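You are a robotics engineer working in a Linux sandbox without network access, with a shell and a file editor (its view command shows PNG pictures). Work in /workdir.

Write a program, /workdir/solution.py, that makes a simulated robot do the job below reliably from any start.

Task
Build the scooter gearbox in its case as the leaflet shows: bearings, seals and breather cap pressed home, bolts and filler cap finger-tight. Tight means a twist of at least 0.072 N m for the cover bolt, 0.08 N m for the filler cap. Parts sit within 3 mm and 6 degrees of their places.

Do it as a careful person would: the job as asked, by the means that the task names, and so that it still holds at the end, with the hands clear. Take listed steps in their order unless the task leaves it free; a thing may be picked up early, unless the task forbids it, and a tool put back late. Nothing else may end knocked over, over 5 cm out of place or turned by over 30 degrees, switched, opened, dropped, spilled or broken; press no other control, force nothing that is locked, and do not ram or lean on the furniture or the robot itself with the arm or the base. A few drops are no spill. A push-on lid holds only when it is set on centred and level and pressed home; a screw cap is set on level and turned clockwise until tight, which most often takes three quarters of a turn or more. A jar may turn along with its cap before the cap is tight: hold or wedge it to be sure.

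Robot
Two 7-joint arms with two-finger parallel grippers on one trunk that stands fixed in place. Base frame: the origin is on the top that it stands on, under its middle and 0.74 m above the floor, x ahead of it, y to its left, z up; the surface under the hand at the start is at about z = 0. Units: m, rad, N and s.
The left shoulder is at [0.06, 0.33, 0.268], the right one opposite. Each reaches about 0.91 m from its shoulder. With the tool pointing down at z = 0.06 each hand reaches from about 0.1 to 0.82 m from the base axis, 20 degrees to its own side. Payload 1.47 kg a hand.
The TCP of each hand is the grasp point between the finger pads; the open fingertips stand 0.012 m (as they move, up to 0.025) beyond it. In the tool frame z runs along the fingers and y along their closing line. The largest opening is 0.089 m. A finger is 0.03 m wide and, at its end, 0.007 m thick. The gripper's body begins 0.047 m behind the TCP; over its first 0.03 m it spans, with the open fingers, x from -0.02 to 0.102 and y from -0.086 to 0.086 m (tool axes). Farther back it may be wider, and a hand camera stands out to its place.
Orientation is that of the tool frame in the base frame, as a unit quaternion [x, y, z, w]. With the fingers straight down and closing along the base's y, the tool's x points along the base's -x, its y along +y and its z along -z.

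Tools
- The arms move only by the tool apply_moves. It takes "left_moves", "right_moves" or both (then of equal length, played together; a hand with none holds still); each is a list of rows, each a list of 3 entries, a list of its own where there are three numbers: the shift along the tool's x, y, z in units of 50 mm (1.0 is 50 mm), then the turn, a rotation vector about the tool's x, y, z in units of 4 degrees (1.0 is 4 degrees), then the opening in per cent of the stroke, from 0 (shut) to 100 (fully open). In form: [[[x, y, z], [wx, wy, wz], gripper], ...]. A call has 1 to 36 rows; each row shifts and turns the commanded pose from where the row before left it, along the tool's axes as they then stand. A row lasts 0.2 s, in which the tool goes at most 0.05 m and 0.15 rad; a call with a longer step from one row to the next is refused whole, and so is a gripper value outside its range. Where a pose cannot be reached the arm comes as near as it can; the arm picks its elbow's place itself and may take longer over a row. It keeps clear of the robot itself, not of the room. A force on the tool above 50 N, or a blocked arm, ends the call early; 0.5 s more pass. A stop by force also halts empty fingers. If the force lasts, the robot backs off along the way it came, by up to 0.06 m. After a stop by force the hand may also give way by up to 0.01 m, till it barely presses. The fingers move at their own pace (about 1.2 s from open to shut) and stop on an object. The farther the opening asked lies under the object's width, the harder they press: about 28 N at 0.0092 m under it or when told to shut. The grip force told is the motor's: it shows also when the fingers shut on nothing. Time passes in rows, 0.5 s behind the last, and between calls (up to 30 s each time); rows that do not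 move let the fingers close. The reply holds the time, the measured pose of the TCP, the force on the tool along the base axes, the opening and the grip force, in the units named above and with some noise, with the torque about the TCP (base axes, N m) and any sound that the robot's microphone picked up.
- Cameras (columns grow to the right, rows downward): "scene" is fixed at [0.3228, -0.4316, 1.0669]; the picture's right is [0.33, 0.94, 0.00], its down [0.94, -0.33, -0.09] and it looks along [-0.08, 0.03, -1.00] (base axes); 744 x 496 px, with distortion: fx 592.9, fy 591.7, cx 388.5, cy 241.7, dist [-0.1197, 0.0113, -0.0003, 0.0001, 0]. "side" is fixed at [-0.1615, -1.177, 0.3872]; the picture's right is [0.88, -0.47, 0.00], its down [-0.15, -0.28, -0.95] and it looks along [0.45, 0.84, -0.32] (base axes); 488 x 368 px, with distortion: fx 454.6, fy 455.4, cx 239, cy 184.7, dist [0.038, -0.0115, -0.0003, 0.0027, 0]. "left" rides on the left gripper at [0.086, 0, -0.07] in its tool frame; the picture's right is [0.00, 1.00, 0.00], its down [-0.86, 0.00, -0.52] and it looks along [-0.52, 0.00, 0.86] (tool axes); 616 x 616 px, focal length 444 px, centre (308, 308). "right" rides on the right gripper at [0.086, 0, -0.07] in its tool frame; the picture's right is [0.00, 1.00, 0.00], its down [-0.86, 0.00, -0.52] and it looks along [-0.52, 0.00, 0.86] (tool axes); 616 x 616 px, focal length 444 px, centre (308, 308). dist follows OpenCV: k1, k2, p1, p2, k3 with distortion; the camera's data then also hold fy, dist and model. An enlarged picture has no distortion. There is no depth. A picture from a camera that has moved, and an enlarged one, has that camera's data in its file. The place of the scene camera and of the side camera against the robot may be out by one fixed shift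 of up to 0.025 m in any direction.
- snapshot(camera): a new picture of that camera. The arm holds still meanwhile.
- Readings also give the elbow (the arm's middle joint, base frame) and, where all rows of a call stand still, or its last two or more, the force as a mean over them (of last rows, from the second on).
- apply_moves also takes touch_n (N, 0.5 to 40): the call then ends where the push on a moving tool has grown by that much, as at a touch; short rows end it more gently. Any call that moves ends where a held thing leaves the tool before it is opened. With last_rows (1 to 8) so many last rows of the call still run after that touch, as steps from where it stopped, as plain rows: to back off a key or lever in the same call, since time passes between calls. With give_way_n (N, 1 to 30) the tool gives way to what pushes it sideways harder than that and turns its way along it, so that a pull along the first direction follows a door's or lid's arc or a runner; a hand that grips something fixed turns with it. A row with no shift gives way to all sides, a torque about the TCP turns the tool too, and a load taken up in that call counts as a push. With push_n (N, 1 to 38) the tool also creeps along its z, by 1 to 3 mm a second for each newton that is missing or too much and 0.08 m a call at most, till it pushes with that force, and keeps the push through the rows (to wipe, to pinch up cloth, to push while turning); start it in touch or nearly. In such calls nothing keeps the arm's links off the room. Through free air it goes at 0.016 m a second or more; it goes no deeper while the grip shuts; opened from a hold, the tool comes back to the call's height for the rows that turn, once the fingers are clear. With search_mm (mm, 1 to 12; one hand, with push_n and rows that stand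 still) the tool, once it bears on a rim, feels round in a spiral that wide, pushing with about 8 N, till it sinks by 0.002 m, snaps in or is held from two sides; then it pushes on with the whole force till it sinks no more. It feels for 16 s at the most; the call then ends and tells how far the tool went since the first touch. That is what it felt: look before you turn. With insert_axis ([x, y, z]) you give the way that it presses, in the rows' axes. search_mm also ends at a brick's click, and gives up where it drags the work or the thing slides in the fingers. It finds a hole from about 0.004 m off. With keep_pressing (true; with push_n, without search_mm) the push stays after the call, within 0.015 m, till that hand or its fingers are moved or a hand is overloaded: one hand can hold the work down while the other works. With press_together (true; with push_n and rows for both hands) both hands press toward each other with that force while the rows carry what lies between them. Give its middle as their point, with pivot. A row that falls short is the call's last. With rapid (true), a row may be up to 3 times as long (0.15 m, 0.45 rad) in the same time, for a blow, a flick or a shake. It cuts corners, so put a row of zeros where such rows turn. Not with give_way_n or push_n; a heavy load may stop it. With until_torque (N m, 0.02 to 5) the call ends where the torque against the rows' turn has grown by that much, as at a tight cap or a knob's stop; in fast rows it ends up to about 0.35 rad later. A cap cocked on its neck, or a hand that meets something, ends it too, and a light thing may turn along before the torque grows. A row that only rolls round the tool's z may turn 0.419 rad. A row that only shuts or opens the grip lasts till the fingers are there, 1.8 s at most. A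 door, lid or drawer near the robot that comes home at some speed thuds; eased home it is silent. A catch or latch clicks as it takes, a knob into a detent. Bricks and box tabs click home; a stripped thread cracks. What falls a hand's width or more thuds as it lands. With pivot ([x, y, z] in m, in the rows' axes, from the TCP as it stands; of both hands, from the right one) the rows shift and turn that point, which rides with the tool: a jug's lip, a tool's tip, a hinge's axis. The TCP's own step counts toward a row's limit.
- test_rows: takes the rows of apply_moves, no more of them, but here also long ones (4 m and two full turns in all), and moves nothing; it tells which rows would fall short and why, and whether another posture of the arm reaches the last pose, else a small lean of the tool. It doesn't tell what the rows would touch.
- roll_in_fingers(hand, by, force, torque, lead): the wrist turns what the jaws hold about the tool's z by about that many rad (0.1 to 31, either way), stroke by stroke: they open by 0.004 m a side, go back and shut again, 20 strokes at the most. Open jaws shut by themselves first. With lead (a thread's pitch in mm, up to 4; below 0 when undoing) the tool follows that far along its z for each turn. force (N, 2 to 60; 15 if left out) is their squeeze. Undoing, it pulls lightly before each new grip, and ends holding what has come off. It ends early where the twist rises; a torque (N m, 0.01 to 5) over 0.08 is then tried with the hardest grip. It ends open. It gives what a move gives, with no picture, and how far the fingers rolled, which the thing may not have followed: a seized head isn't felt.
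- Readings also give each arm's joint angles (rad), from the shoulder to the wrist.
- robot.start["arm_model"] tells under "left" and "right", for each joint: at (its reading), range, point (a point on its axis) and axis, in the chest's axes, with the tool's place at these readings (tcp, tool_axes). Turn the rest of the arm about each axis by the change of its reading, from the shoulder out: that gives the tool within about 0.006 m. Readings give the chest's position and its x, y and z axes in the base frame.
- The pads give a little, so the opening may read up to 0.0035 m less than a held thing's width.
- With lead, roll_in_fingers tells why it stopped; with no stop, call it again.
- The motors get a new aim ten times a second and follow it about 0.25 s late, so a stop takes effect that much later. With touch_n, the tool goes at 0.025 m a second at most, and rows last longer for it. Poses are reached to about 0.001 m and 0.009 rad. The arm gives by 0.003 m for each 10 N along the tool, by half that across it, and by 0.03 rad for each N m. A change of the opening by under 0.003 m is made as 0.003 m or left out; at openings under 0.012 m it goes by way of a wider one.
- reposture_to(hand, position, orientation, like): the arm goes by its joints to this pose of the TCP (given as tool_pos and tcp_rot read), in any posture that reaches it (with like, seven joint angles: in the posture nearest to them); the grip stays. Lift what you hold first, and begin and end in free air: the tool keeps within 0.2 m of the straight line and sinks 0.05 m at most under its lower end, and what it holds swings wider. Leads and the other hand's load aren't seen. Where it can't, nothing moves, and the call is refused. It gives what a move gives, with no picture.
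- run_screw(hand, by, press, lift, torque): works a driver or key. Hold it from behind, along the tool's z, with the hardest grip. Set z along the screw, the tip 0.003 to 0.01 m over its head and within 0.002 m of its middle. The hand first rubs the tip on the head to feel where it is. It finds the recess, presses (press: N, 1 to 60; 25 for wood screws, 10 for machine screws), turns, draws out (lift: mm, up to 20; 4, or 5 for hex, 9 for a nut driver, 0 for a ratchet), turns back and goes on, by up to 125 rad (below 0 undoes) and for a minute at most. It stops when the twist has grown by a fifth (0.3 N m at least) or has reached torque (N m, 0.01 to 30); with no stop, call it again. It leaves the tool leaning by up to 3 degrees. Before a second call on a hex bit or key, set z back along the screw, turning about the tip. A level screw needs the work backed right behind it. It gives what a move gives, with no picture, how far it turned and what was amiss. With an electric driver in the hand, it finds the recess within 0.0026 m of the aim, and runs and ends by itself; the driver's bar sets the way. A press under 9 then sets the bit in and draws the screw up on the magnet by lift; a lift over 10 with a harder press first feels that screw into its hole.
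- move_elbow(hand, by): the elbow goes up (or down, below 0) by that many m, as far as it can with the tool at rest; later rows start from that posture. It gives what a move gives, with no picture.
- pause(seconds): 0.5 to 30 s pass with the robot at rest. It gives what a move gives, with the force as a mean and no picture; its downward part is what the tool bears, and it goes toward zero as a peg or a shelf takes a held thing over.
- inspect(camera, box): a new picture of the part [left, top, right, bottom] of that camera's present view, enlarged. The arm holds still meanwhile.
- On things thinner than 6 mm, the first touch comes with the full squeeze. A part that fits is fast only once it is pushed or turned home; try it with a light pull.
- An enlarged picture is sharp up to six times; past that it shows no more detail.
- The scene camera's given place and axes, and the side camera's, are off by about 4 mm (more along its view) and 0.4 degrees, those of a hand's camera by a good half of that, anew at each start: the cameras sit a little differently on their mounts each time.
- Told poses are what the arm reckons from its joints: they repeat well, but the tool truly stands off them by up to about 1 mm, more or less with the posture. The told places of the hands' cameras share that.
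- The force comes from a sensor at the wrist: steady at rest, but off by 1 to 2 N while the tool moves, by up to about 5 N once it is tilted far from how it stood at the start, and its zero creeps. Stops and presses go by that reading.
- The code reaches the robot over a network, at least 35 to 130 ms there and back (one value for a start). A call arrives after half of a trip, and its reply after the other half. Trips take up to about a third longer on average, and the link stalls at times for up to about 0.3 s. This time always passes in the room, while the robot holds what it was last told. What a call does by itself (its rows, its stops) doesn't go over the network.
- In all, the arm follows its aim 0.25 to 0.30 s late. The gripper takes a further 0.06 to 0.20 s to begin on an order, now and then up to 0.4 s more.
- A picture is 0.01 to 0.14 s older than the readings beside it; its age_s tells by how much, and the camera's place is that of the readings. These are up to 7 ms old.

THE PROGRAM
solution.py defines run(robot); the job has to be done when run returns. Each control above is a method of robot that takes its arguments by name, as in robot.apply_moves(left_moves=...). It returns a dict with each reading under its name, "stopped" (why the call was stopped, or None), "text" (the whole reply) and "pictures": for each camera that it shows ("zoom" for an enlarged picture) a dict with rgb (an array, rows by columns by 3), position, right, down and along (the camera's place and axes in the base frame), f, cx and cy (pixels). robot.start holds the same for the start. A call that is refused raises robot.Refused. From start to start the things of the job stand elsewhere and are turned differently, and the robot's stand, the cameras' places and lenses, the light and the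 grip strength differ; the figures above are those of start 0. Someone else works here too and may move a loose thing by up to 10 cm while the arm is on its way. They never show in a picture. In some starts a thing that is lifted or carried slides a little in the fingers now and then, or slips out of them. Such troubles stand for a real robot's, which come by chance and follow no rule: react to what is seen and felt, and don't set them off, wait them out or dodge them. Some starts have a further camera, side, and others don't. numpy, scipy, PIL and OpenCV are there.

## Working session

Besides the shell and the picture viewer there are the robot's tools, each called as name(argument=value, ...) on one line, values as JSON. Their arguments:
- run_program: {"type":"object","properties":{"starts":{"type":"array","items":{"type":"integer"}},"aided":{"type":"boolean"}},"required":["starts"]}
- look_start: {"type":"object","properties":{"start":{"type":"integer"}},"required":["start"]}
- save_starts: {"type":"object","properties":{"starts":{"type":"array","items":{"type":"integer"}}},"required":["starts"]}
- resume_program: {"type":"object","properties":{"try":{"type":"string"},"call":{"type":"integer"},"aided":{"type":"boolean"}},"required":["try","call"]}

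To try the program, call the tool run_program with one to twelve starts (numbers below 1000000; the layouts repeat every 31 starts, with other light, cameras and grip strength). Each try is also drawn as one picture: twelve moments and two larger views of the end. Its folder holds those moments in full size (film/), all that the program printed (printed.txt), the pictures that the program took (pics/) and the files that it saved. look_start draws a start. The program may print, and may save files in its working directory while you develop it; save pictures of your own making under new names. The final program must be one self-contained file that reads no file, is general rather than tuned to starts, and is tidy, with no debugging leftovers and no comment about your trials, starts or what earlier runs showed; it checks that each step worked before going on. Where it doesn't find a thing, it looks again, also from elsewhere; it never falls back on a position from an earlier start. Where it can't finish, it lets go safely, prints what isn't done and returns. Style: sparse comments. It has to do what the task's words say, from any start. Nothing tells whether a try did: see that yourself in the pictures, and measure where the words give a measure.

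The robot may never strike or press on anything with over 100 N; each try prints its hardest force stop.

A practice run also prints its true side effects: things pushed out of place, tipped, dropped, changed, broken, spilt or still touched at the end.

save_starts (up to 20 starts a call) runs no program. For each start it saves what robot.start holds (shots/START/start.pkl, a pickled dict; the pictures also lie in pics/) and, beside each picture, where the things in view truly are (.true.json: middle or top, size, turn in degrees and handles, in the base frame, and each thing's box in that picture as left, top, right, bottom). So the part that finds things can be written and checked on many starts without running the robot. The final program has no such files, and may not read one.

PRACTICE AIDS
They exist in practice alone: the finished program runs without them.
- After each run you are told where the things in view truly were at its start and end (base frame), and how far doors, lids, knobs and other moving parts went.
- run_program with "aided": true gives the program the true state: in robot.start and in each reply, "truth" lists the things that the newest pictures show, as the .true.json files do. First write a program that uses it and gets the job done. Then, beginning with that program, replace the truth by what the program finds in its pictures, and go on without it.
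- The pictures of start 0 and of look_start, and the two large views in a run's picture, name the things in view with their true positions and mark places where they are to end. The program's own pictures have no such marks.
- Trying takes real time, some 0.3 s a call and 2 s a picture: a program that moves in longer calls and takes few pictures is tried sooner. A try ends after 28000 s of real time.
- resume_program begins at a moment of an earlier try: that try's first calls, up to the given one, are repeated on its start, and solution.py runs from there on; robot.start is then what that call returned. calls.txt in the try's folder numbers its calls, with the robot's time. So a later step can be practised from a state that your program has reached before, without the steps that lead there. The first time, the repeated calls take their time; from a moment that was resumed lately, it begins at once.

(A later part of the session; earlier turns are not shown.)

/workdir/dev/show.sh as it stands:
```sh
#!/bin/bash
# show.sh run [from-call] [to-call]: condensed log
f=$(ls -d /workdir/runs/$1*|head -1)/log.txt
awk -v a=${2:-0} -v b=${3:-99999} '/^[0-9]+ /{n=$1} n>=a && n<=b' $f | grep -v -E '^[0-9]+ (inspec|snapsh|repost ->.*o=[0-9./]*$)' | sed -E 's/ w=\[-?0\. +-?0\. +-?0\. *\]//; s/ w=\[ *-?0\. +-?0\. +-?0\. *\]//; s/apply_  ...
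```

```bash
cd /workdir && ls runs/012_start0 | head -60 && dev/show.sh 012 | head -220
```

```text
calls.txt
err.txt
film
film.png
fit_0139.jpg
fit_0142.jpg
fit_0148.jpg
fit_0149.jpg
fit_0163.jpg
fit_0168.jpg
fit_0171.jpg
fit_0177.jpg
fit_0178.jpg
fit_0191.jpg
fit_0196.jpg
fit_0199.jpg
fit_0205.jpg
fit_0206.jpg
fit_0218.jpg
fit_0223.jpg
fit_0226.jpg
fit_0232.jpg
fit_0233.jpg
fit_0250.jpg
fit_0255.jpg
fit_0258.jpg
fit_0264.jpg
fit_0265.jpg
fit_0284.jpg
fit_0289.jpg
fit_0292.jpg
fit_0298.jpg
fit_0299.jpg
fit_0321.jpg
fit_0326.jpg
fit_0329.jpg
fit_0335.jpg
fit_0336.jpg
fit_0355.jpg
fits.jsonl
log.txt
pics
printed.txt
solution.py
state.jsonl
128 r5 d=[ 0. 0. -179.8] g=0.0 -> t=201 p=[ 238.8 -476.4 240.2] yaw=89.7 tilt=[0.1 0.1] F=[-0.2 -0.2 -0.3] T=[ 0.04 -0.04 -0.01] o=0.0/20
130 r2 d=[0. 0. 0.] g=0.0 -> t=205 p=[ 380.1 -600.6 260.2] yaw=0.1 tilt=[-14.8 0.2] F=[-0.3 0.1 0.8] T=[-0.02 -0.09 -0.01] o=0.0/20
134 r2 d=[0. 0. 0.] g=0.0 -> t=208 p=[ 417.6 -400. 260.8] yaw=19.9 tilt=[-13.8 -5.1] F=[-0.2 0.1 0.8] T=[-0.01 -0.06 -0.01] o=0.0/20
138 r3 d=[ 0. 0. 72.2] g=28.8 -> t=214 p=[ 425.9 -484.2 167. ] yaw=20.0 tilt=[0. 0.] F=[-0.9 0.1 0.1] T=[-0.02 -0.15 -0.01] o=28.8/0
 look output shaft [ 0.36 -2.92 0.05] 0.71
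140 r3 d=[ 0.8 -2.8 37. ] g=28.8 touch_n=5 -> t=216 p=[ 426. -486.8 130.7] yaw=20.0 tilt=[0.1 0. ] F=[-0.4 0. 0.4] T=[-0.02 -0.07 -0.01] o=28.8/0
141 r14 d=[ 0. 0. 36.] g=28.8 touch_n=5 -> t=220 p=[ 426.9 -487. 94.3] yaw=20.0 tilt=[0.1 0. ] F=[0. 0. 0.] T=[ 0. -0.01 -0.01] o=28.8/0
 ref [-0.79 -0.15 0.32] [0.37 0.03] 0.69
143 r2 d=[0. 0. 0.] g=0.0 -> t=221 p=[ 426.9 -487. 94.5] yaw=20.1 tilt=[0.1 0. ] F=[-0.3 0.3 0.5] T=[-0.06 -0.06 -0.01] o=16.5/28
 grip 16.50 [ 0.14 0.12 -0.35]
144 r6 d=[ 0. 0. -25.] g=0.0 -> t=223 p=[ 426.5 -486.6 119.7] yaw=20.1 tilt=[0.1 0. ] F=[-0.2 -0.4 -1.9] T=[ 0.05 -0.03 -0.01] o=16.5/27
145 r4 d=[ 0. 0. -120.2] g=0.0 -> t=225 p=[ 425.9 -486.3 239.9] yaw=20.1 tilt=[-0. 0.1] F=[-0.1 0. -1.7] T=[ 0. -0.01 -0.01] o=16.5/28
147 r3 d=[ 0.6 0.1 78. ] g=0.0 -> t=228 p=[ 239.5 -477.3 162.3] yaw=89.8 tilt=[0.1 0.6] F=[-0.3 -0.3 -1.9] T=[ 0.05 -0.05 0. ] o=16.5/28
 hold [ 0.01 0. -3.55] [ 2.14 -0.35 -5.25] [ 0.45 -0.11] 0.55
 locate [-0.21 0.11 0.42] -0.04 0.71
150 r1 d=[0. 0. 0.] g=0.0 -> t=229 p=[ 239.6 -477. 161.6] yaw=89.8 tilt=[0. 0.5] F=[-0.4 -0.2 -2. ] T=[ 0.02 -0.08 0. ] o=16.5/28
===== output shaft above at call 150
151 r3 d=[-2.2 0.5 36. ] w=[0. 0.9 0. ] g=0.0 touch_n=8 -> t=232 p=[ 239. -474.5 126. ] yaw=89.8 tilt=[-0. -0.5] F=[-0.1 -0.1 -1.6] T=[ 0.01 -0.02 -0.01] o=16.5/28
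152 r3 d=[-0.1 0. 8. ] g=0.0 touch_n=8 -> t=233 p=[ 239.1 -474.5 117.5] yaw=89.8 tilt=[-0. -0.5] F=[-0.1 0.4 -1.6] T=[-0.05 -0.02 -0.02] o=16.5/28
 lined [ -0.75 0.21 -92.48]
153 r1 d=[ 0. -0. -4.] g=0.0 -> t=234 p=[ 240.1 -474.8 121.9] yaw=89.8 tilt=[ 0.2 -0.5] F=[-0.2 -0.1 -1.7] T=[ 0.01 -0.04 -0.01] o=16.5/28
154 r2 d=[-0. 0. 4.] g=0.0 touch_n=8 -> t=235 p=[ 239.6 -474.8 117.7] yaw=89.8 tilt=[-0. -0.3] F=[ 0. 0.1 -1.8] T=[-0.01 -0.01 -0.01] o=16.5/28
 lined [ -0.25 0.15 -92.28]
155 r8 d=[-0.1 0. 15. ] g=0.0 touch_n=6 -> t=237 p=[ 239.7 -475.2 109.3] yaw=89.8 tilt=[ 0.2 -0.5] F=[ 0.3 -0.6 -1.1] T=[-0.03 -0.05 -0.01] o=16.5/28 STOP row 7: touch
 sunk [ 0.02 -0.43 6.33] [ 0.3 -0.6 -1.1]
156 r1 d=[ 0.1 -0. 0.9] g=0.0 -> t=238 p=[ 239.6 -475.2 109.3] yaw=89.8 tilt=[ 0.2 -0.5] F=[ 0.3 -0.7 -0.8] T=[ 0.01 -0.03 -0.01] o=16.5/28
157 r1 d=[ 0.1 -0. 0.8] g=0.0 -> t=238 p=[ 239.8 -475.4 109.2] yaw=89.8 tilt=[-0. -0.3] F=[-1.1 0.3 3. ] T=[ 0.04 -0.03 0. ] o=16.5/28
 bear [ 0.14 -0.64 2.22] [-1.1 0.3 3. ]
 bear [ 0.14 -0.64 2.22] [-1.1 0.3 3. ]
158 r1 d=[ 0. -0. -1.5] g=0.0 -> t=239 p=[ 239.7 -475.3 109.2] yaw=89.8 tilt=[-0. -0.5] F=[-0.4 0.1 0.5] T=[ 0. -0.06 -0.01] o=16.5/28
160 r2 d=[0. 0. 0.] g=22.5 -> t=241 p=[ 239.7 -475.3 109.2] yaw=89.8 tilt=[-0. -0.5] F=[-0.3 0.2 0.1] T=[-0.05 -0.05 -0.01] o=22.8/0
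161 r7 d=[ 0.3 -0.1 -34. ] g=22.5 -> t=243 p=[ 239.8 -475.1 143.1] yaw=89.8 tilt=[ 0.2 -0.5] F=[-0.1 -0.1 -0.3] T=[ 0.02 -0.03 -0.01] o=22.8/0
162 r1 d=[ 0.2 -0.1 -30. ] g=22.5 -> t=244 p=[ 238.9 -474.6 172.7] yaw=89.8 tilt=[ 0.2 -0.5] F=[-0.3 -0.5 -0.4] T=[ 0.08 -0.05 -0.02] o=22.8/0
 rest [ 0.39 -1.02 2.69] [-0.17 -0.14] 0.60
164 r1 d=[0. 0. 0.] g=22.5 -> t=245 p=[ 239.3 -474.9 173.3] yaw=89.8 tilt=[-0. -0.3] F=[-0.1 -0.1 0.1] T=[ 0.01 -0.03 -0.02] o=22.8/0
===== output shaft at call 164
165 r2 d=[ 0.5 -0.1 -67. ] g=26.7 -> t=246 p=[ 239.3 -474.5 240. ] yaw=89.8 tilt=[ 0.2 -0.5] F=[-0.2 -0.1 0. ] T=[ 0.02 -0.02 -0.01] o=26.7/0
167 r4 d=[ 0. 0. 82.2] g=26.7 -> t=250 p=[ 418.3 -318. 157.9] yaw=89.8 tilt=[0. 0.] F=[0. 0. 0.3] T=[ 0. -0.02 -0.01] o=26.7/0
 look input shaft [-1.56 0.31 0.77] 0.98
169 r3 d=[-0.1 1.5 36.2] g=26.7 touch_n=5 -> t=252 p=[ 416.3 -318.2 121.3] yaw=89.8 tilt=[-0.1 -0.1] F=[-0.3 -0.1 -0.1] T=[ 0.01 -0.05 -0.01] o=26.7/0
170 r14 d=[ 0. 0. 36.] g=26.7 touch_n=5 -> t=256 p=[ 416.9 -318.1 85.6] yaw=89.8 tilt=[-0. -0.2] F=[-0.3 -0.1 0.4] T=[ 0.01 -0.04 -0.01] o=26.7/0
 ref [-0.11 -0.25 -0.46] [-0.03 0.5 ] 0.98
172 r2 d=[0. 0. 0.] g=0.0 -> t=258 p=[ 416.9 -318.1 85.6] yaw=89.8 tilt=[-0. -0.2] F=[-0.2 0. 0.5] T=[ 0. -0.02 -0.01] o=14.7/28
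 grip 14.70 [-0.04 -0.14 0.03]
173 r6 d=[ 0. 0. -25.] g=0.0 -> t=260 p=[ 417.5 -318.2 110.9] yaw=89.8 tilt=[0. 0.] F=[-0.2 -0.1 -1.1] T=[ 0.01 -0.04 -0.01] o=14.7/28
174 r4 d=[ 0. 0. -129.4] g=0.0 -> t=261 p=[ 416. -318.6 240.3] yaw=89.8 tilt=[-0.1 -0.1] F=[-0.3 -0.1 -1.6] T=[ 0.02 -0.05 -0.01] o=14.7/28
176 r2 d=[ 0.1 -0.1 39. ] g=0.0 -> t=267 p=[ 239.7 -372.4 201.1] yaw=-90.2 tilt=[ 0.2 -0.2] F=[-0.5 0.2 -1.3] T=[-0.03 -0.08 -0.01] o=14.7/28
 hold [-0.31 0. -3.17] [-0.68 0.11 -2.54] [-0.76 -0.51] 1.00
 locate [-0.27 -0.34 -0.07] 0.02 0.63
179 r1 d=[0. 0. 0.] g=0.0 -> t=268 p=[ 239.8 -372.4 201.3] yaw=-90.2 tilt=[ 0.2 -0.2] F=[-0.4 0.1 -1.3] T=[-0.02 -0.06 -0.01] o=14.7/28
===== input shaft above at call 179
180 r6 d=[ 0.9 0.1 84.3] w=[ 0.6 -0.6 -0. ] g=0.0 touch_n=8 -> t=272 p=[ 239.8 -372.5 116.7] yaw=-90.2 tilt=[-0.4 -1.1] F=[-0.1 -0.3 -1.1] T=[ 0.03 -0.04 -0.01] o=14.7/28
181 r3 d=[0.1 0.1 8. ] g=0.0 touch_n=8 -> t=273 p=[ 240. -372.4 108.6] yaw=-90.2 tilt=[-0.4 -1.1] F=[-0.1 -0.2 -1.1] T=[ 0.02 -0.03 -0.01] o=14.7/28
 lined [ 0.1 -0.54 -82.05]
182 r1 d=[-0.1 -0. -4. ] g=0.0 -> t=274 p=[ 239.8 -372.3 111.9] yaw=-90.2 tilt=[-0.4 -1.1] F=[-0.1 0.2 -1.4] T=[-0.04 -0.02 -0.02] o=14.7/28
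183 r2 d=[0.1 0. 4. ] g=0.0 touch_n=8 -> t=275 p=[ 239.6 -372.2 108.5] yaw=-90.2 tilt=[-0.4 -1.1] F=[-0.3 -0.3 -1. ] T=[ 0.04 -0.05 -0.02] o=14.7/28
 lined [ -0.3 -0.34 -82.15]
184 r8 d=[ 0.2 0.1 15. ] g=0.0 touch_n=6 -> t=277 p=[ 240.2 -372.5 98.1] yaw=-90.2 tilt=[-0.4 -0.9] F=[-0.5 0.3 0.7] T=[ 0. -0.03 -0.01] o=14.7/29 STOP row 8: touch
 sunk [ 0.15 -0.23 4.45] [-0.5 0.3 0.7]
 bear [ 0.15 -0.23 0.45] [-0.5 0.3 0.7]
185 r1 d=[ 0.1 -0.1 1.3] g=0.0 -> t=278 p=[ 240.3 -372.6 98.1] yaw=-90.2 tilt=[-0.5 -1. ] F=[-1.4 0.4 2.8] T=[ 0.02 0.01 -0.02] o=14.7/28
 bear [ 0.25 -0.33 0.45] [-1.4 0.4 2.8]
186 r1 d=[-0. -0. -1.5] g=0.0 -> t=279 p=[ 240.2 -372.6 98.1] yaw=-90.2 tilt=[-0.4 -0.9] F=[-0.4 -0.2 0.6] T=[ 0.03 -0.04 -0.01] o=14.7/28
188 r2 d=[0. 0. 0.] g=20.7 -> t=280 p=[ 240.2 -372.6 98.1] yaw=-90.2 tilt=[-0.4 -0.9] F=[ 0.1 -0.2 -0.2] T=[ 0.02 0.01 -0.01] o=20.7/0
189 r7 d=[ -0.5 -0.3 -34. ] g=20.7 -> t=282 p=[ 240.3 -372.5 132.2] yaw=-90.2 tilt=[-0.4 -0.9] F=[-0.3 0.2 0. ] T=[-0.04 -0.05 -0.01] o=20.7/0
190 r1 d=[ -0.4 -0.3 -30. ] g=20.7 -> t=283 p=[ 240.3 -373. 162.5] yaw=-90.2 tilt=[-0.4 -0.9] F=[-0.4 0.2 -0.3] T=[-0.04 -0.07 -0.02] o=20.7/0
 rest [-0.12 -0.48 -0.14] [-0.09 -0.87] 0.86
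192 r1 d=[0. 0. 0.] g=20.7 -> t=284 p=[ 240.5 -373.1 162.5] yaw=-90.2 tilt=[-0.4 -0.9] F=[-0.1 0.2 -0.4] T=[-0.04 -0.01 -0.01] o=20.7/0
===== input shaft at call 192
193 r2 d=[ -1. -0.7 -77.7] g=26.7 -> t=285 p=[ 240.2 -373. 239.7] yaw=-90.2 tilt=[-0.2 -0.9] F=[-0.2 0.1 0. ] T=[-0.01 -0.04 -0.02] o=26.7/0
195 r4 d=[ 0. 0. 112.2] g=26.7 -> t=288 p=[ 421.7 -402.3 127.6] yaw=-89.8 tilt=[-0.2 -0. ] F=[-0.2 0. 0.1] T=[ 0.01 -0.03 -0.01] o=26.7/0
 look countershaft [-0.35 -0.21 0.41] 0.82
197 r3 d=[-0.2 -0.3 36.6] g=26.7 touch_n=5 -> t=291 p=[ 421.3 -402.2 90.9] yaw=-89.8 tilt=[-0.2 -0. ] F=[-0.1 0.1 0.3] T=[-0.03 -0.03 -0.01] o=26.7/0
198 r8 d=[ 0. 0. 18.5] g=26.7 touch_n=5 -> t=293 p=[ 421.6 -402.4 73.5] yaw=-89.8 tilt=[-0.2 -0. ] F=[-0.2 0.2 0.3] T=[-0.03 -0.03 -0.01] o=26.7/0
 ref [-0.17 0.28 -0.2 ] [ 0.08 -0.02] 0.64
200 r2 d=[0. 0. 0.] g=0.0 -> t=295 p=[ 421.6 -402.4 73.6] yaw=-89.8 tilt=[-0.2 -0. ] F=[-0.2 0. 0.3] T=[ 0. -0.04 -0.01] o=14.7/29
 grip 14.70 [-0.16 -0.34 0.89]
201 r6 d=[ 0. 0. -25.] g=0.0 -> t=297 p=[ 421.5 -402.7 98.1] yaw=-89.8 tilt=[-0.2 -0. ] F=[-0.4 0.1 -3.6] T=[-0.01 -0.07 0. ] o=14.7/28
202 r4 d=[ 0. 0. -142.3] g=0.0 -> t=298 p=[ 421.1 -402.2 240.1] yaw=-89.8 tilt=[-0.2 0.1] F=[-0.2 -0.2 -3.7] T=[ 0.03 -0.05 -0.01] o=14.7/28
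204 r3 d=[ 0.3 0.2 50.8] g=0.0 -> t=303 p=[ 239.9 -422.8 188.6] yaw=90.0 tilt=[0.2 0.2] F=[-0.4 -0.1 -3.5] T=[ 0.02 -0.06 0. ] o=14.7/28
 hold [ 0.28 0. 15.19] [ 0.56 0.07 14.92] [0.23 0.73] 0.59
 locate [-0.33 -0.06 0.1 ] -0.01 0.60
207 r1 d=[0. 0. 0.] g=0.0 -> t=304 p=[ 240.1 -422.9 189. ] yaw=90.0 tilt=[0.2 0.2] F=[-0.4 0.1 -3.5] T=[-0.02 -0.07 0. ] o=14.7/28
===== countershaft above at call 207
208 r6 d=[-0.6 -0.5 75.2] w=[-1. 0.5 0. ] g=0.0 touch_n=8 -> t=308 p=[ 240.1 -421.9 114.3] yaw=90.0 tilt=[-0.6 0. ] F=[ 0.1 -0.1 -3.2] T=[ 0. 0.01 -0.01] o=14.7/28
209 r3 d=[-0. -0.1 8. ] g=0.0 touch_n=8 -> t=309 p=[ 240.1 -422. 105.4] yaw=90.0 tilt=[-0.6 0. ] F=[-0.3 0.2 -3.1] T=[-0.03 -0.05 -0.02] o=14.7/28
 lined [ -0.17 0.3 -52.63]
210 r13 d=[-0.1 -0.3 24. ] g=0.0 touch_n=6 -> t=312 p=[ 240.5 -423. 94.9] yaw=90.2 tilt=[-0.7 -0.6] F=[-0.8 -2.5 -1.8] T=[-0.12 0.03 0.03] o=14.7/28 STOP row 9: touch
 sunk [ 0.14 -1.06 12.88] [-0.8 -2.5 -1.8]
211 r1 d=[0.3 0.1 1.1] g=0.0 -> t=313 p=[ 240.5 -423.2 94.6] yaw=90.0 tilt=[-0.6 -0.5] F=[-0.3 -2. -1.5] T=[-0.04 0.02 -0.01] o=14.7/28
212 r1 d=[0.3 0. 1.1] g=0.0 -> t=313 p=[ 240.6 -423.4 94.6] yaw=90.1 tilt=[-0.7 -0.4] F=[-1.6 -0.2 2.6] T=[ 0. 0. -0.01] o=14.7/28
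 bear [ 0.24 -1.42 8.57] [-1.6 -0.2 2.6]
 bear [ 0.24 -1.42 8.57] [-1.6 -0.2 2.6]
213 r1 d=[ 0. 0. -1.5] g=0.0 -> t=314 p=[ 240. -422.9 94.9] yaw=90.0 tilt=[-0.6 -0.6] F=[ 0. -3.8 -0.7] T=[-0.1 0. -0.02] o=14.7/28
215 r2 d=[0. 0. 0.] g=20.7 -> t=316 p=[ 240.1 -422.7 94. ] yaw=90.0 tilt=[-0.6 -0.5] F=[-0.3 -0.2 0.3] T=[ 0.02 -0.05 -0.01] o=21.3/0
216 r4 d=[ 0.1 0.2 -16.5] g=20.7 -> t=317 p=[ 240.3 -422.5 110.3] yaw=90.0 tilt=[-0.6 -0.5] F=[-0.2 0.1 -0.2] T=[-0.02 -0.03 -0.01] o=21.3/0
217 r1 d=[ 0.1 0.4 -30. ] g=20.7 -> t=318 p=[ 239.9 -422.4 140.5] yaw=90.1 tilt=[-0.6 -0.5] F=[-0.3 -0.3 0. ] T=[ 0.05 -0.03 -0.02] o=21.3/0
 rest [-0.93 0.02 -0.77] [-1.03 -0.71] 0.18
219 r1 d=[0. 0. 0.] g=20.7 -> t=319 p=[ 239.8 -422.4 140.6] yaw=90.0 tilt=[-0.6 -0.5] F=[-0.3 -0.2 0.1] T=[ 0.03 -0.05 -0.02] o=21.3/0
===== countershaft at call 219
220 r3 d=[ 0.4 1.3 -99.3] g=42.0 -> t=320 p=[ 239.6 -422.2 239.4] yaw=90.0 tilt=[-0.5 -0.5] F=[-0.3 -0.1 0.2] T=[ 0. -0.05 -0.01] o=42.0/0
222 r5 d=[ 0. 0. 148.4] g=42.0 -> t=325 p=[ 272.5 -647.5 91.7] yaw=90.0 tilt=[ 0. -0.2] F=[-0.1 -0.2 0.2] T=[ 0.02 -0.02 -0.01] o=42.0/0
 look final gear [-0.72 -0.77 -0.29] 0.89
224 r3 d=[ 0.7 0.7 37.3] g=42.0 touch_n=5 -> t=328 p=[ 271.7 -649. 54.5] yaw=90.0 tilt=[-0.2 0. ] F=[-0.1 0. 0.2] T=[-0.01 -0.03 0. ] o=42.0/0
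225 r7 d=[ 0. 0. 16.5] g=42.0 touch_n=5 -> t=330 p=[ 272.3 -648.5 37.4] yaw=90.0 tilt=[-0.2 0. ] F=[-0.3 -0.1 -0.1] T=[ 0.02 -0.05 -0.01] o=42.0/0
 ref [-0.24 -0.19 0.07] [-0.05 -0.12] 0.76
227 r2 d=[0. 0. 0.] g=0.0 -> t=331 p=[ 272.2 -648.6 37.5] yaw=90.0 tilt=[-0.1 -0.1] F=[-0.6 -0.5 0.2] T=[ 0. -0.13 -0.03] o=30.0/28
 grip 30.00 [ 0. -0.01 -0.33]
228 r6 d=[ 0. 0. -25.] g=0.0 -> t=333 p=[ 272.9 -648.7 63.3] yaw=90.1 tilt=[ 0. -0.2] F=[-0.3 0. -3.6] T=[-0.01 -0.04 -0.01] o=30.0/28
229 r5 d=[ 0. 0. -177.2] g=0.0 -> t=335 p=[ 271.9 -648. 239.4] yaw=90.1 tilt=[-0.2 -0. ] F=[-0.8 0.2 -3.4] T=[-0.02 -0.13 -0.01] o=30.0/28
231 r4 d=[-0.3 -0.2 80.4] g=0.0 -> t=338 p=[ 239.9 -476.8 159.3] yaw=90.1 tilt=[ 0. -0.] F=[-0.2 0. -3.5] T=[ 0. -0.04 -0.01] o=30.0/28
 hold [-0.01 0. 15.79] [ 0.28 -0.16 15.65] [0.03 0.13] 0.64
 locate [-0.22 0.11 0.24] 0.02 0.54
234 r1 d=[0. 0. 0.] g=0.0 -> t=339 p=[ 240. -476.9 159.6] yaw=90.1 tilt=[-0.2 -0. ] F=[-0.2 -0.1 -3.1] T=[ 0. -0.03 -0.01] o=30.0/28
===== final gear above at call 234
235 r1 d=[-0.6 0.2 -0.2] w=[ 0. -0.2 0. ] g=0.0 touch_n=8 -> t=340 p=[ 240. -476.9 159.6] yaw=90.1 tilt=[-0.2 -0. ] F=[-0.2 0. -3.4] T=[ 0. -0.03 -0.01] o=30.0/28
236 r3 d=[-0. -0. 8.] g=0.0 touch_n=8 -> t=341 p=[ 239.5 -476.8 151.7] yaw=90.1 tilt=[-0.2 -0. ] F=[-0.2 -0.2 -3.6] T=[ 0.03 -0.03 -0.01] o=30.0/28
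 lined [ -0.53 -0.37 -22.1 ]
237 r1 d=[ 0. 0. -4.] g=0.0 -> t=342 p=[ 240.2 -476.7 155.3] yaw=90.1 tilt=[-0.2 -0. ] F=[-0.4 0.1 -3.5] T=[-0.02 -0.07 0. ] o=30.0/28
238 r2 d=[-0. -0. 4.] g=0.0 touch_n=8 -> t=343 p=[ 240.3 -476.8 151.6] yaw=90.1 tilt=[ 0. -0.] F=[-0.2 -0.2 -3.2] T=[ 0.02 -0.04 -0.01] o=30.0/28
 lined [ 0.38 -0.37 -22.2 ]
239 r1 d=[ 0. 0. -4.] g=0.0 -> t=343 p=[ 239.7 -476.4 155.6] yaw=90.1 tilt=[-0.2 -0. ] F=[-0.3 -0.2 -3.3] T=[ 0.03 -0.05 -0.01] o=30.0/28
240 r2 d=[-0. -0. 4.] g=0.0 touch_n=8 -> t=344 p=[ 239.6 -476.5 151.8] yaw=90.1 tilt=[-0.2 -0. ] F=[-0.2 -0.2 -3.2] T=[ 0.02 -0.04 -0.01] o=30.0/28
 lined [ -0.43 -0.07 -22. ]
241 r36 d=[-0. -0.2 72. ] g=0.0 touch_n=6 -> t=350 p=[ 240. -477.3 110.9] yaw=90.0 tilt=[-0.2 0. ] F=[ 0.2 -0.6 -2.1] T=[ 0.02 -0.02 -0.02] o=30.0/28 STOP row 23: touch
 sunk [-0.01 -0.88 33.1 ] [ 0.2 -0.6 -2.1]
242 r1 d=[ 0.1 -0. 1.2] g=0.0 -> t=351 p=[ 240. -477.4 110.8] yaw=90.1 tilt=[-0.1 0.1] F=[-0.3 -0.8 -0.5] T=[ 0.14 -0.01 0. ] o=30.0/28
243 r1 d=[0.1 0. 0.8] g=0.0 -> t=351 p=[ 240.1 -477.6 110.6] yaw=90.2 tilt=[-0.2 0.3] F=[-0.8 -1.1 1.8] T=[ 0.21 -0.01 0.02] o=30.0/28
 bear [ 0.09 -1.09 28.8 ] [-0.8 -1.1 1.8]
244 r1 d=[0.2 0.1 1. ] g=0.0 -> t=352 p=[ 240.2 -477.7 110.2] yaw=90.2 tilt=[-0.1 0.4] F=[-1.3 -0.8 4.5] T=[0.32 0.02 0.03] o=30.0/28
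 bear [ 0.21 -1.17 28.4 ] [-1.3 -0.8 4.5]
245 r1 d=[ 0. 0. -1.5] g=0.0 -> t=353 p=[ 239.4 -477.5 110.6] yaw=89.9 tilt=[0.1 0.1] F=[ 1.3 -1.8 1.2] T=[ 0.13 -0.06 -0.08] o=30.0/28
247 r2 d=[0. 0. 0.] g=36.0 -> t=355 p=[ 238.3 -477.1 110.7] yaw=89.9 tilt=[0. 0.5] F=[-0.4 -0.2 -0.2] T=[ 0.02 -0.07 -0.01] o=35.7/0
248 r3 d=[ 0. 0. -14.5] g=36.0 -> t=356 p=[ 239.7 -477.2 123.8] yaw=89.9 tilt=[-0.2 0. ] F=[-0.2 -0.4 0.4] T=[ 0.04 -0.04 -0.01] o=35.7/0
249 r1 d=[ 0. 0.1 -30. ] g=36.0 -> t=357 p=[ 239.4 -477.1 153.5] yaw=89.9 tilt=[-0.1 -0.1] F=[-0.3 -0.4 0.5] T=[ 0.04 -0.05 -0.01] o=35.7/0
 rest [ 0.35 -3.79 6. ] [ 0.57 -0.41] 0.27
251 r1 d=[0. 0. 0.] g=36.0 -> t=358 p=[ 239.5 -476.8 154. ] yaw=89.9 tilt=[-0.2 0. ] F=[-0.2 -0.2 -0.1] T=[ 0.01 -0.05 -0.01] o=35.7/0
===== final gear at call 251
252 r3 d=[ 0. 0.2 -86. ] g=38.0 -> t=360 p=[ 239.5 -476.6 239.8] yaw=89.9 tilt=[-0.1 -0.1] F=[-0.2 0.1 0.1] T=[-0.03 -0.05 -0.01] o=38.4/0
254 r5 d=[ 0. 0. 154.2] g=38.0 -> t=363 p=[ 385.8 -596.4 85.3] yaw=77.7 tilt=[-0.1 -0.1] F=[-0.4 -0.5 -0.1] T=[ 0.07 -0.06 -0.01] o=38.4/0
 look thrust washer [-0.76 -0.97 -0.15] 1.00
256 r3 d=[ 1.1 0.5 37.2] g=38.0 touch_n=5 -> t=365 p=[ 385.2 -597.3 48.6] yaw=77.7 tilt=[-0.1 -0.1] F=[-0.2 0. 0.1] T=[ 0. -0.04 -0.02] o=38.4/0
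257 r6 d=[ 0. 0. 12.5] g=38.0 touch_n=5 -> t=367 p=[ 385.3 -597.7 36.1] yaw=77.7 tilt=[-0.1 -0.1] F=[-0.2 -0.1 0.2] T=[ 0.01 -0.04 -0.01] o=38.4/0
 ref [-0.09 0.51 0.42] [-0.05 -0.07] 1.00
259 r2 d=[0. 0. 0.] g=0.0 -> t=369 p=[ 385.4 -597.8 36.3] yaw=77.7 tilt=[-0.1 -0.1] F=[-0.1 0. 0.7] T=[-0.01 -0.04 -0.01] o=26.1/28
 grip 26.10 [-0. -0.21 0.15]
260 r6 d=[ 0. 0. -25.] g=0.0 -> t=371 p=[ 385.1 -597.5 61. ] yaw=77.7 tilt=[-0.2 -0.1] F=[-0.2 -0.3 0.2] T=[ 0.05 -0.03 -0.01] o=26.1/28
261 r5 d=[ 0. 0. -178.9] g=0.0 -> t=372 p=[ 385. -597.8 240.3] yaw=77.7 tilt=[-0.1 -0.1] F=[-0.3 0. 0.1] T=[-0.01 -0.06 0. ] o=26.1/28
263 r4 d=[-0.4 -0.1 95.5] g=0.0 -> t=376 p=[ 239.7 -423. 144.3] yaw=90.0 tilt=[ 0.1 -0.4] F=[ 0.1 -0.4 0.1] T=[ 0.05 0.01 -0.01] o=26.1/28
 hold [-0.23 0. 20.45] [-0.87 -0.24 20.34] [ 0.36 -0.14] 0.96
 locate [-0.4 -0. 0.1] 0.01 0.72
266 r1 d=[0. 0. 0.] g=0.0 -> t=377 p=[ 239.8 -423. 144.5] yaw=90.0 tilt=[-0.1 -0.4] F=[-0.2 -0.1 0.2] T=[ 0. -0.04 -0.01] o=26.1/28
===== thrust washer above at call 266
267 r3 d=[ 0.2 0.5 40. ] w=[0.2 0.1 0. ] g=0.0 touch_n=8 -> t=379 p=[ 239.4 -423.9 104.5] yaw=90.0 tilt=[-0.1 -0.4] F=[-0.1 -0.3 0.3] T=[ 0.04 -0.03 0. ] o=26.1/28
268 r3 d=[-0.1 0. 8. ] g=0.0 touch_n=8 -> t=380 p=[ 240.1 -424.5 100. ] yaw=90.0 tilt=[ 0. -0.6] F=[-1.5 0.7 6.3] T=[-0.02 -0.01 -0.02] o=26.1/28
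 lined [ 0.28 -1.29 1.53]
269 r1 d=[ 0. -0. -4.] g=0.0 -> t=381 p=[ 238.8 -423.9 100.4] yaw=90.0 tilt=[-0.1 -0.4] F=[-0.3 0. 0.1] T=[ 0. -0.05 -0.01] o=26.1/28
270 r2 d=[-0. 0. 4.] g=0.0 touch_n=8 -> t=382 p=[ 240.1 -424.6 99.4] yaw=90.0 tilt=[ 0. -0.6] F=[-2. 0.2 6.1] T=[ 0.03 0. -0.03] o=26.1/28
 lined [ 0.28 -1.39 0.93]
271 r1 d=[ 0. -0. -4.] g=0.0 -> t=383 p=[ 239.2 -423.1 100.2] yaw=90.0 tilt=[-0.1 -0.4] F=[-0.1 -0.4 0. ] T=[ 0.04 -0.04 -0.01] o=26.1/28
272 r2 d=[-0. 0. 4.] g=0.0 touch_n=8 -> t=384 p=[ 240.4 -423.8 98.4] yaw=90.0 tilt=[-0.1 -0.4] F=[-1.5 0. 3.9] T=[ 0.01 -0.03 -0.01] o=26.1/28
 lined [ 0.55 -0.5 -0.06]
273 r1 d=[ 0. -0. -4.] g=0.0 -> t=385 p=[ 239.3 -423.7 100. ] yaw=90.0 tilt=[-0.1 -0.4] F=[-0.4 -0.2 0.1] T=[ 0.03 -0.07 -0.01] o=26.1/28
274 r2 d=[-0. 0. 4.] g=0.0 touch_n=8 -> t=386 p=[ 240.2 -424.1 98.3] yaw=90.0 tilt=[ 0. -0.5] F=[-0.5 0.1 2.8] T=[-0.02 -0.11 -0.01] o=26.1/28
 lined [ 0.38 -0.83 -0.17]
275 r1 d=[ 0. -0. -4.] g=0.0 -> t=387 p=[ 239.4 -423.7 100.6] yaw=90.0 tilt=[-0.1 -0.4] F=[-0.2 -0.3 0.2] T=[ 0.04 -0.05 -0.01] o=26.1/28
276 r12 d=[-0.1 0.1 23. ] g=0.0 touch_n=6 -> t=388 p=[ 240. -424.6 95.7] yaw=90.0 tilt=[-0.1 -0.4] F=[-0.5 -0.5 -0.2] T=[ 0.07 -0.08 -0.01] o=26.1/28 STOP row 6: touch
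 sunk [ 0.16 -1.3 18.24] [-0.5 -0.5 -0.2]
 bear [ 0.16 -1.3 14.24] [-0.5 -0.5 -0.2]
277 r2 d=[0.1 0.1 1.6] g=0.0 -> t=389 p=[ 240.1 -423.6 94.6] yaw=90.0 tilt=[ 0. -0.5] F=[-0.1 -0.2 2.3] T=[ 0.04 -0.04 -0.02] o=26.1/28
278 r1 d=[0. 0. 0.8] g=0.0 -> t=390 p=[ 240. -423.5 94.6] yaw=90.0 tilt=[ 0. -0.5] F=[ 0.5 -0.8 2.7] T=[ 0.02 -0.04 -0.01] o=26.1/28
 bear [ 0.19 -0.23 13.13] [ 0.5 -0.8 2.7]
279 r1 d=[ 0. -0. -1.5] g=0.0 -> t=391 p=[ 239.8 -423.5 94.7] yaw=90.0 tilt=[-0.1 -0.4] F=[-0.3 -0.4 1.3] T=[ 0.04 -0.09 -0.02] o=26.1/28
281 r2 d=[0. 0. 0.] g=32.1 -> t=393 p=[ 239.8 -423.5 94.6] yaw=90.0 tilt=[-0.1 -0.4] F=[-0.2 -0.1 -0.1] T=[ 0.02 -0.03 -0.01] o=31.5/0
282 r3 d=[ 0.1 -0. -10.5] g=32.1 -> t=394 p=[ 239.7 -423.5 104.9] yaw=90.0 tilt=[ 0. -0.3] F=[-0.3 -0.2 0.1] T=[ 0.03 -0.06 -0.02] o=31.5/0
283 r1 d=[ 0.2 -0.1 -30. ] g=32.1 -> t=395 p=[ 239.7 -423.4 134.6] yaw=90.0 tilt=[-0.1 -0.4] F=[-0.6 0. -0.3] T=[-0.01 -0.09 -0.01] o=31.5/0
 rest [ 0.3 0.63 -2.75] [0.61 0.85] 0.27
285 r1 d=[0. 0. 0.] g=32.1 -> t=396 p=[ 239.4 -423.4 135.4] yaw=90.0 tilt=[-0.1 -0.4] F=[-0.3 -0.3 0.1] T=[ 0.03 -0.06 -0.02] o=31.5/0
===== thrust washer at call 285
286 r3 d=[ 0.7 -0.3 -104.7] g=24.0 -> t=397 p=[ 239.6 -423.2 240.1] yaw=90.0 tilt=[ 0. -0.5] F=[ 0.1 -0.1 0.1] T=[ 0. 0. -0.01] o=23.7/0
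288 r5 d=[ 0. 0. 152.2] g=24.0 -> t=400 p=[ 118.4 -601.7 88.1] yaw=90.0 tilt=[ 0. -0.2] F=[-0.3 -0.3 0.2] T=[ 0.05 -0.06 -0.01] o=23.7/0
 look dowel [-2.31 1.68 -0.4 ] 1.00
290 r3 d=[-1.7 2.3 37.4] g=24.0 touch_n=5 -> t=403 p=[ 116.1 -599.6 49.9] yaw=90.0 tilt=[-0.1 -0.2] F=[0. 0.1 0.2] T=[-0.01 -0.01 -0.01] o=23.7/0
291 r7 d=[ 0. 0. 16.] g=24.0 touch_n=5 -> t=405 p=[ 116.2 -599.5 33.7] yaw=90.0 tilt=[-0.1 -0.2] F=[-0.5 0. 0.1] T=[-0.01 -0.08 -0.01] o=23.7/0
 ref [ 0.09 -0.2 0.27] [-0.11 -0.05] 1.00
293 r2 d=[0. 0. 0.] g=0.0 -> t=406 p=[ 116.2 -599.6 33.8] yaw=90.0 tilt=[-0.1 -0.2] F=[-0.1 0. 0.5] T=[-0.02 -0.03 -0.01] o=12.0/28
 grip 12.00 [-0.09 -0.2 -0.55]
294 r6 d=[ 0. 0. -25.] g=0.0 -> t=408 p=[ 116. -600. 60.1] yaw=90.0 tilt=[ 0. -0.3] F=[-0.4 0.2 -0.3] T=[-0.02 -0.06 -0.01] o=12.0/28
295 r5 d=[ 0. 0. -180.6] g=0.0 -> t=410 p=[ 116. -599.1 239.5] yaw=90.2 tilt=[-0.1 -0.2] F=[-0.1 -0.1 0.1] T=[ 0.01 -0.01 0. ] o=12.0/28
297 r4 d=[-0.3 -0.1 83.6] g=0.0 -> t=413 p=[ 298.9 -412.5 156.3] yaw=-165.2 tilt=[ 0.1 -0.1] F=[-0.3 -0.2 -0.1] T=[ 0.02 -0.05 -0.01] o=12.0/27
 hold [-0.27 0. 16.2 ] [ 0.38 0.12 16.13] [0.12 0.06] 1.00
 locate [-0.55 -0.23 -0.38] -0.12 0.69
300 r4 d=[-1.1 -0.1 48.4] w=[ 0. -0.1 0. ] g=0.0 touch_n=8 -> t=416 p=[ 297. -413.1 108.2] yaw=-165.2 tilt=[ 0.1 -0.1] F=[-0.2 0. -0.3] T=[ 0. -0.05 0. ] o=12.0/28
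301 r3 d=[-0. -0. 8.] g=0.0 touch_n=8 -> t=417 p=[ 298.1 -413.5 99.7] yaw=-165.2 tilt=[ 0.1 -0.1] F=[-0.6 0. 0.3] T=[ 0.01 -0.1 -0.01] o=12.0/28
 lined [ 0.31 -0.64 -18.29]
302 r1 d=[ 0. 0. -4.] g=0.0 -> t=418 p=[ 297.8 -413. 104.2] yaw=-165.2 tilt=[ 0.1 -0.1] F=[-0.3 0. 0.3] T=[-0.01 -0.05 0. ] o=12.0/28
303 r2 d=[-0. -0. 4.] g=0.0 touch_n=8 -> t=419 p=[ 298. -413.2 99.5] yaw=-165.2 tilt=[ 0.1 -0.1] F=[-0.3 -0.2 0.1] T=[ 0.03 -0.05 0. ] o=12.0/28
 lined [ 0.21 -0.34 -18.49]
304 r8 d=[-0. -0. 15.] g=0.0 touch_n=6 -> t=421 p=[ 297.6 -413.1 97. ] yaw=-165.2 tilt=[ 0.1 -0.1] F=[-0.8 -0.1 0.9] T=[ 0.01 -0.04 -0.01] o=12.0/28 STOP row 4: touch
 sunk [-0.19 -0.22 12.01] [-0.8 -0.1 0.9]
 bear [-0.19 -0.22 8.01] [-0.8 -0.1 0.9]
305 r1 d=[-0.1 -0. 1.2] g=0.0 -> t=422 p=[ 297.6 -413.2 96.9] yaw=-165.2 tilt=[ 0.1 -0.1] F=[-1.6 0.1 2.6] T=[ 0.03 -0.03 0. ] o=12.0/28
 bear [-0.19 -0.32 7.91] [-1.6 0.1 2.6]
306 r1 d=[ 0. 0. -1.5] g=0.0 -> t=422 p=[ 297.6 -413.2 96.9] yaw=-165.2 tilt=[ 0.1 -0.1] F=[-0.4 0. 0.3] T=[-0.01 -0.06 0. ] o=12.0/28
308 r2 d=[0. 0. 0.] g=18.0 -> t=424 p=[ 297.6 -413.1 96.9] yaw=-165.2 tilt=[ 0.1 -0.1] F=[-0.6 -0.1 0. ] T=[ 0.01 -0.09 -0.01] o=17.7/0
309 r3 d=[ 0. 0. -14.] g=18.0 -> t=425 p=[ 297.8 -413. 110.9] yaw=-165.2 tilt=[ 0.3 -0.2] F=[-0.3 -0.2 0.1] T=[ 0.02 -0.05 -0.01] o=17.7/0
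310 r2 d=[0. 0. 0.] g=0.0 -> t=426 p=[ 297.9 -413. 111. ] yaw=-165.2 tilt=[ 0.1 -0.1] F=[-0.5 -0.1 0. ] T=[ 0.01 -0.09 -0.01] o=0.0/23
311 r11 d=[-0. -0. 16.] g=0.0 touch_n=4 -> t=428 p=[ 298.2 -413.2 105.1] yaw=-165.2 tilt=[ 0.1 -0.1] F=[-0.1 -0.2 0.3] T=[ 0.02 -0.05 -0.01] o=0.0/23 STOP row 7: touch
 tips 8.04
312 r2 d=[-0. 0. 1.7] g=0.0 -> t=429 p=[ 298.5 -413.3 105. ] yaw=-165.2 tilt=[ 0.1 -0.1] F=[-2.3 1. 5.9] T=[ 0.02 -0.02 -0.01] o=0.0/22
 tips 7.94 [-2.3 1. 5.9]
313 r2 d=[-0.3 -0.2 2.1] g=0.0 -> t=430 p=[ 298.4 -413.2 104. ] yaw=-165.2 tilt=[ 0.3 -0.2] F=[-2.3 0.6 8. ] T=[ 0.03 0. -0.01] o=0.0/22
314 r2 d=[-0.3 -0.2 1.5] g=0.0 -> t=431 p=[ 298.4 -413.2 103.9] yaw=-165.2 tilt=[ 0.3 -0.2] F=[-2.9 0.9 9.4] T=[0.01 0.02 0. ] o=0.0/22
315 r1 d=[-0.4 -0.2 1.1] g=0.0 -> t=432 p=[ 298. -413.2 103.2] yaw=-165.2 tilt=[ 0.3 -0.2] F=[-2.4 0.1 10.5] T=[0.02 0.06 0. ] o=0.0/22
316 r1 d=[-0.3 -0.1 0.7] g=0.0 -> t=433 p=[ 298. -413.2 103.1] yaw=-165.2 tilt=[ 0.3 -0.2] F=[-2.2 0.1 10.8] T=[ 0.01 0.04 -0.01] o=0.0/22
 tips 6.04 [-2.2 0.1 10.8]
317 r3 d=[-0.3 -0.1 3.1] g=0.0 -> t=434 p=[ 298.3 -413.5 102.1] yaw=-165.1 tilt=[ 0.4 -0.2] F=[-4.6 1.3 16.5] T=[0.06 0.07 0.01] o=0.0/22
318 r2 d=[-0.6 -0.3 1.3] g=0.0 -> t=435 p=[ 298.3 -413.5 101.3] yaw=-165.1 tilt=[ 0.5 -0.2] F=[-4.3 1.3 19.1] T=[0.06 0.09 0. ] o=0.0/22
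 tips 4.24 [-4.3 1.3 19.1]
319 r4 d=[ 0. 0. -15.] g=0.0 -> t=437 p=[ 295.7 -412.4 108.6] yaw=-165.2 tilt=[ 0.1 -0.2] F=[-0.4 0. 0. ] T=[-0.01 -0.07 -0.01] o=0.0/23
```

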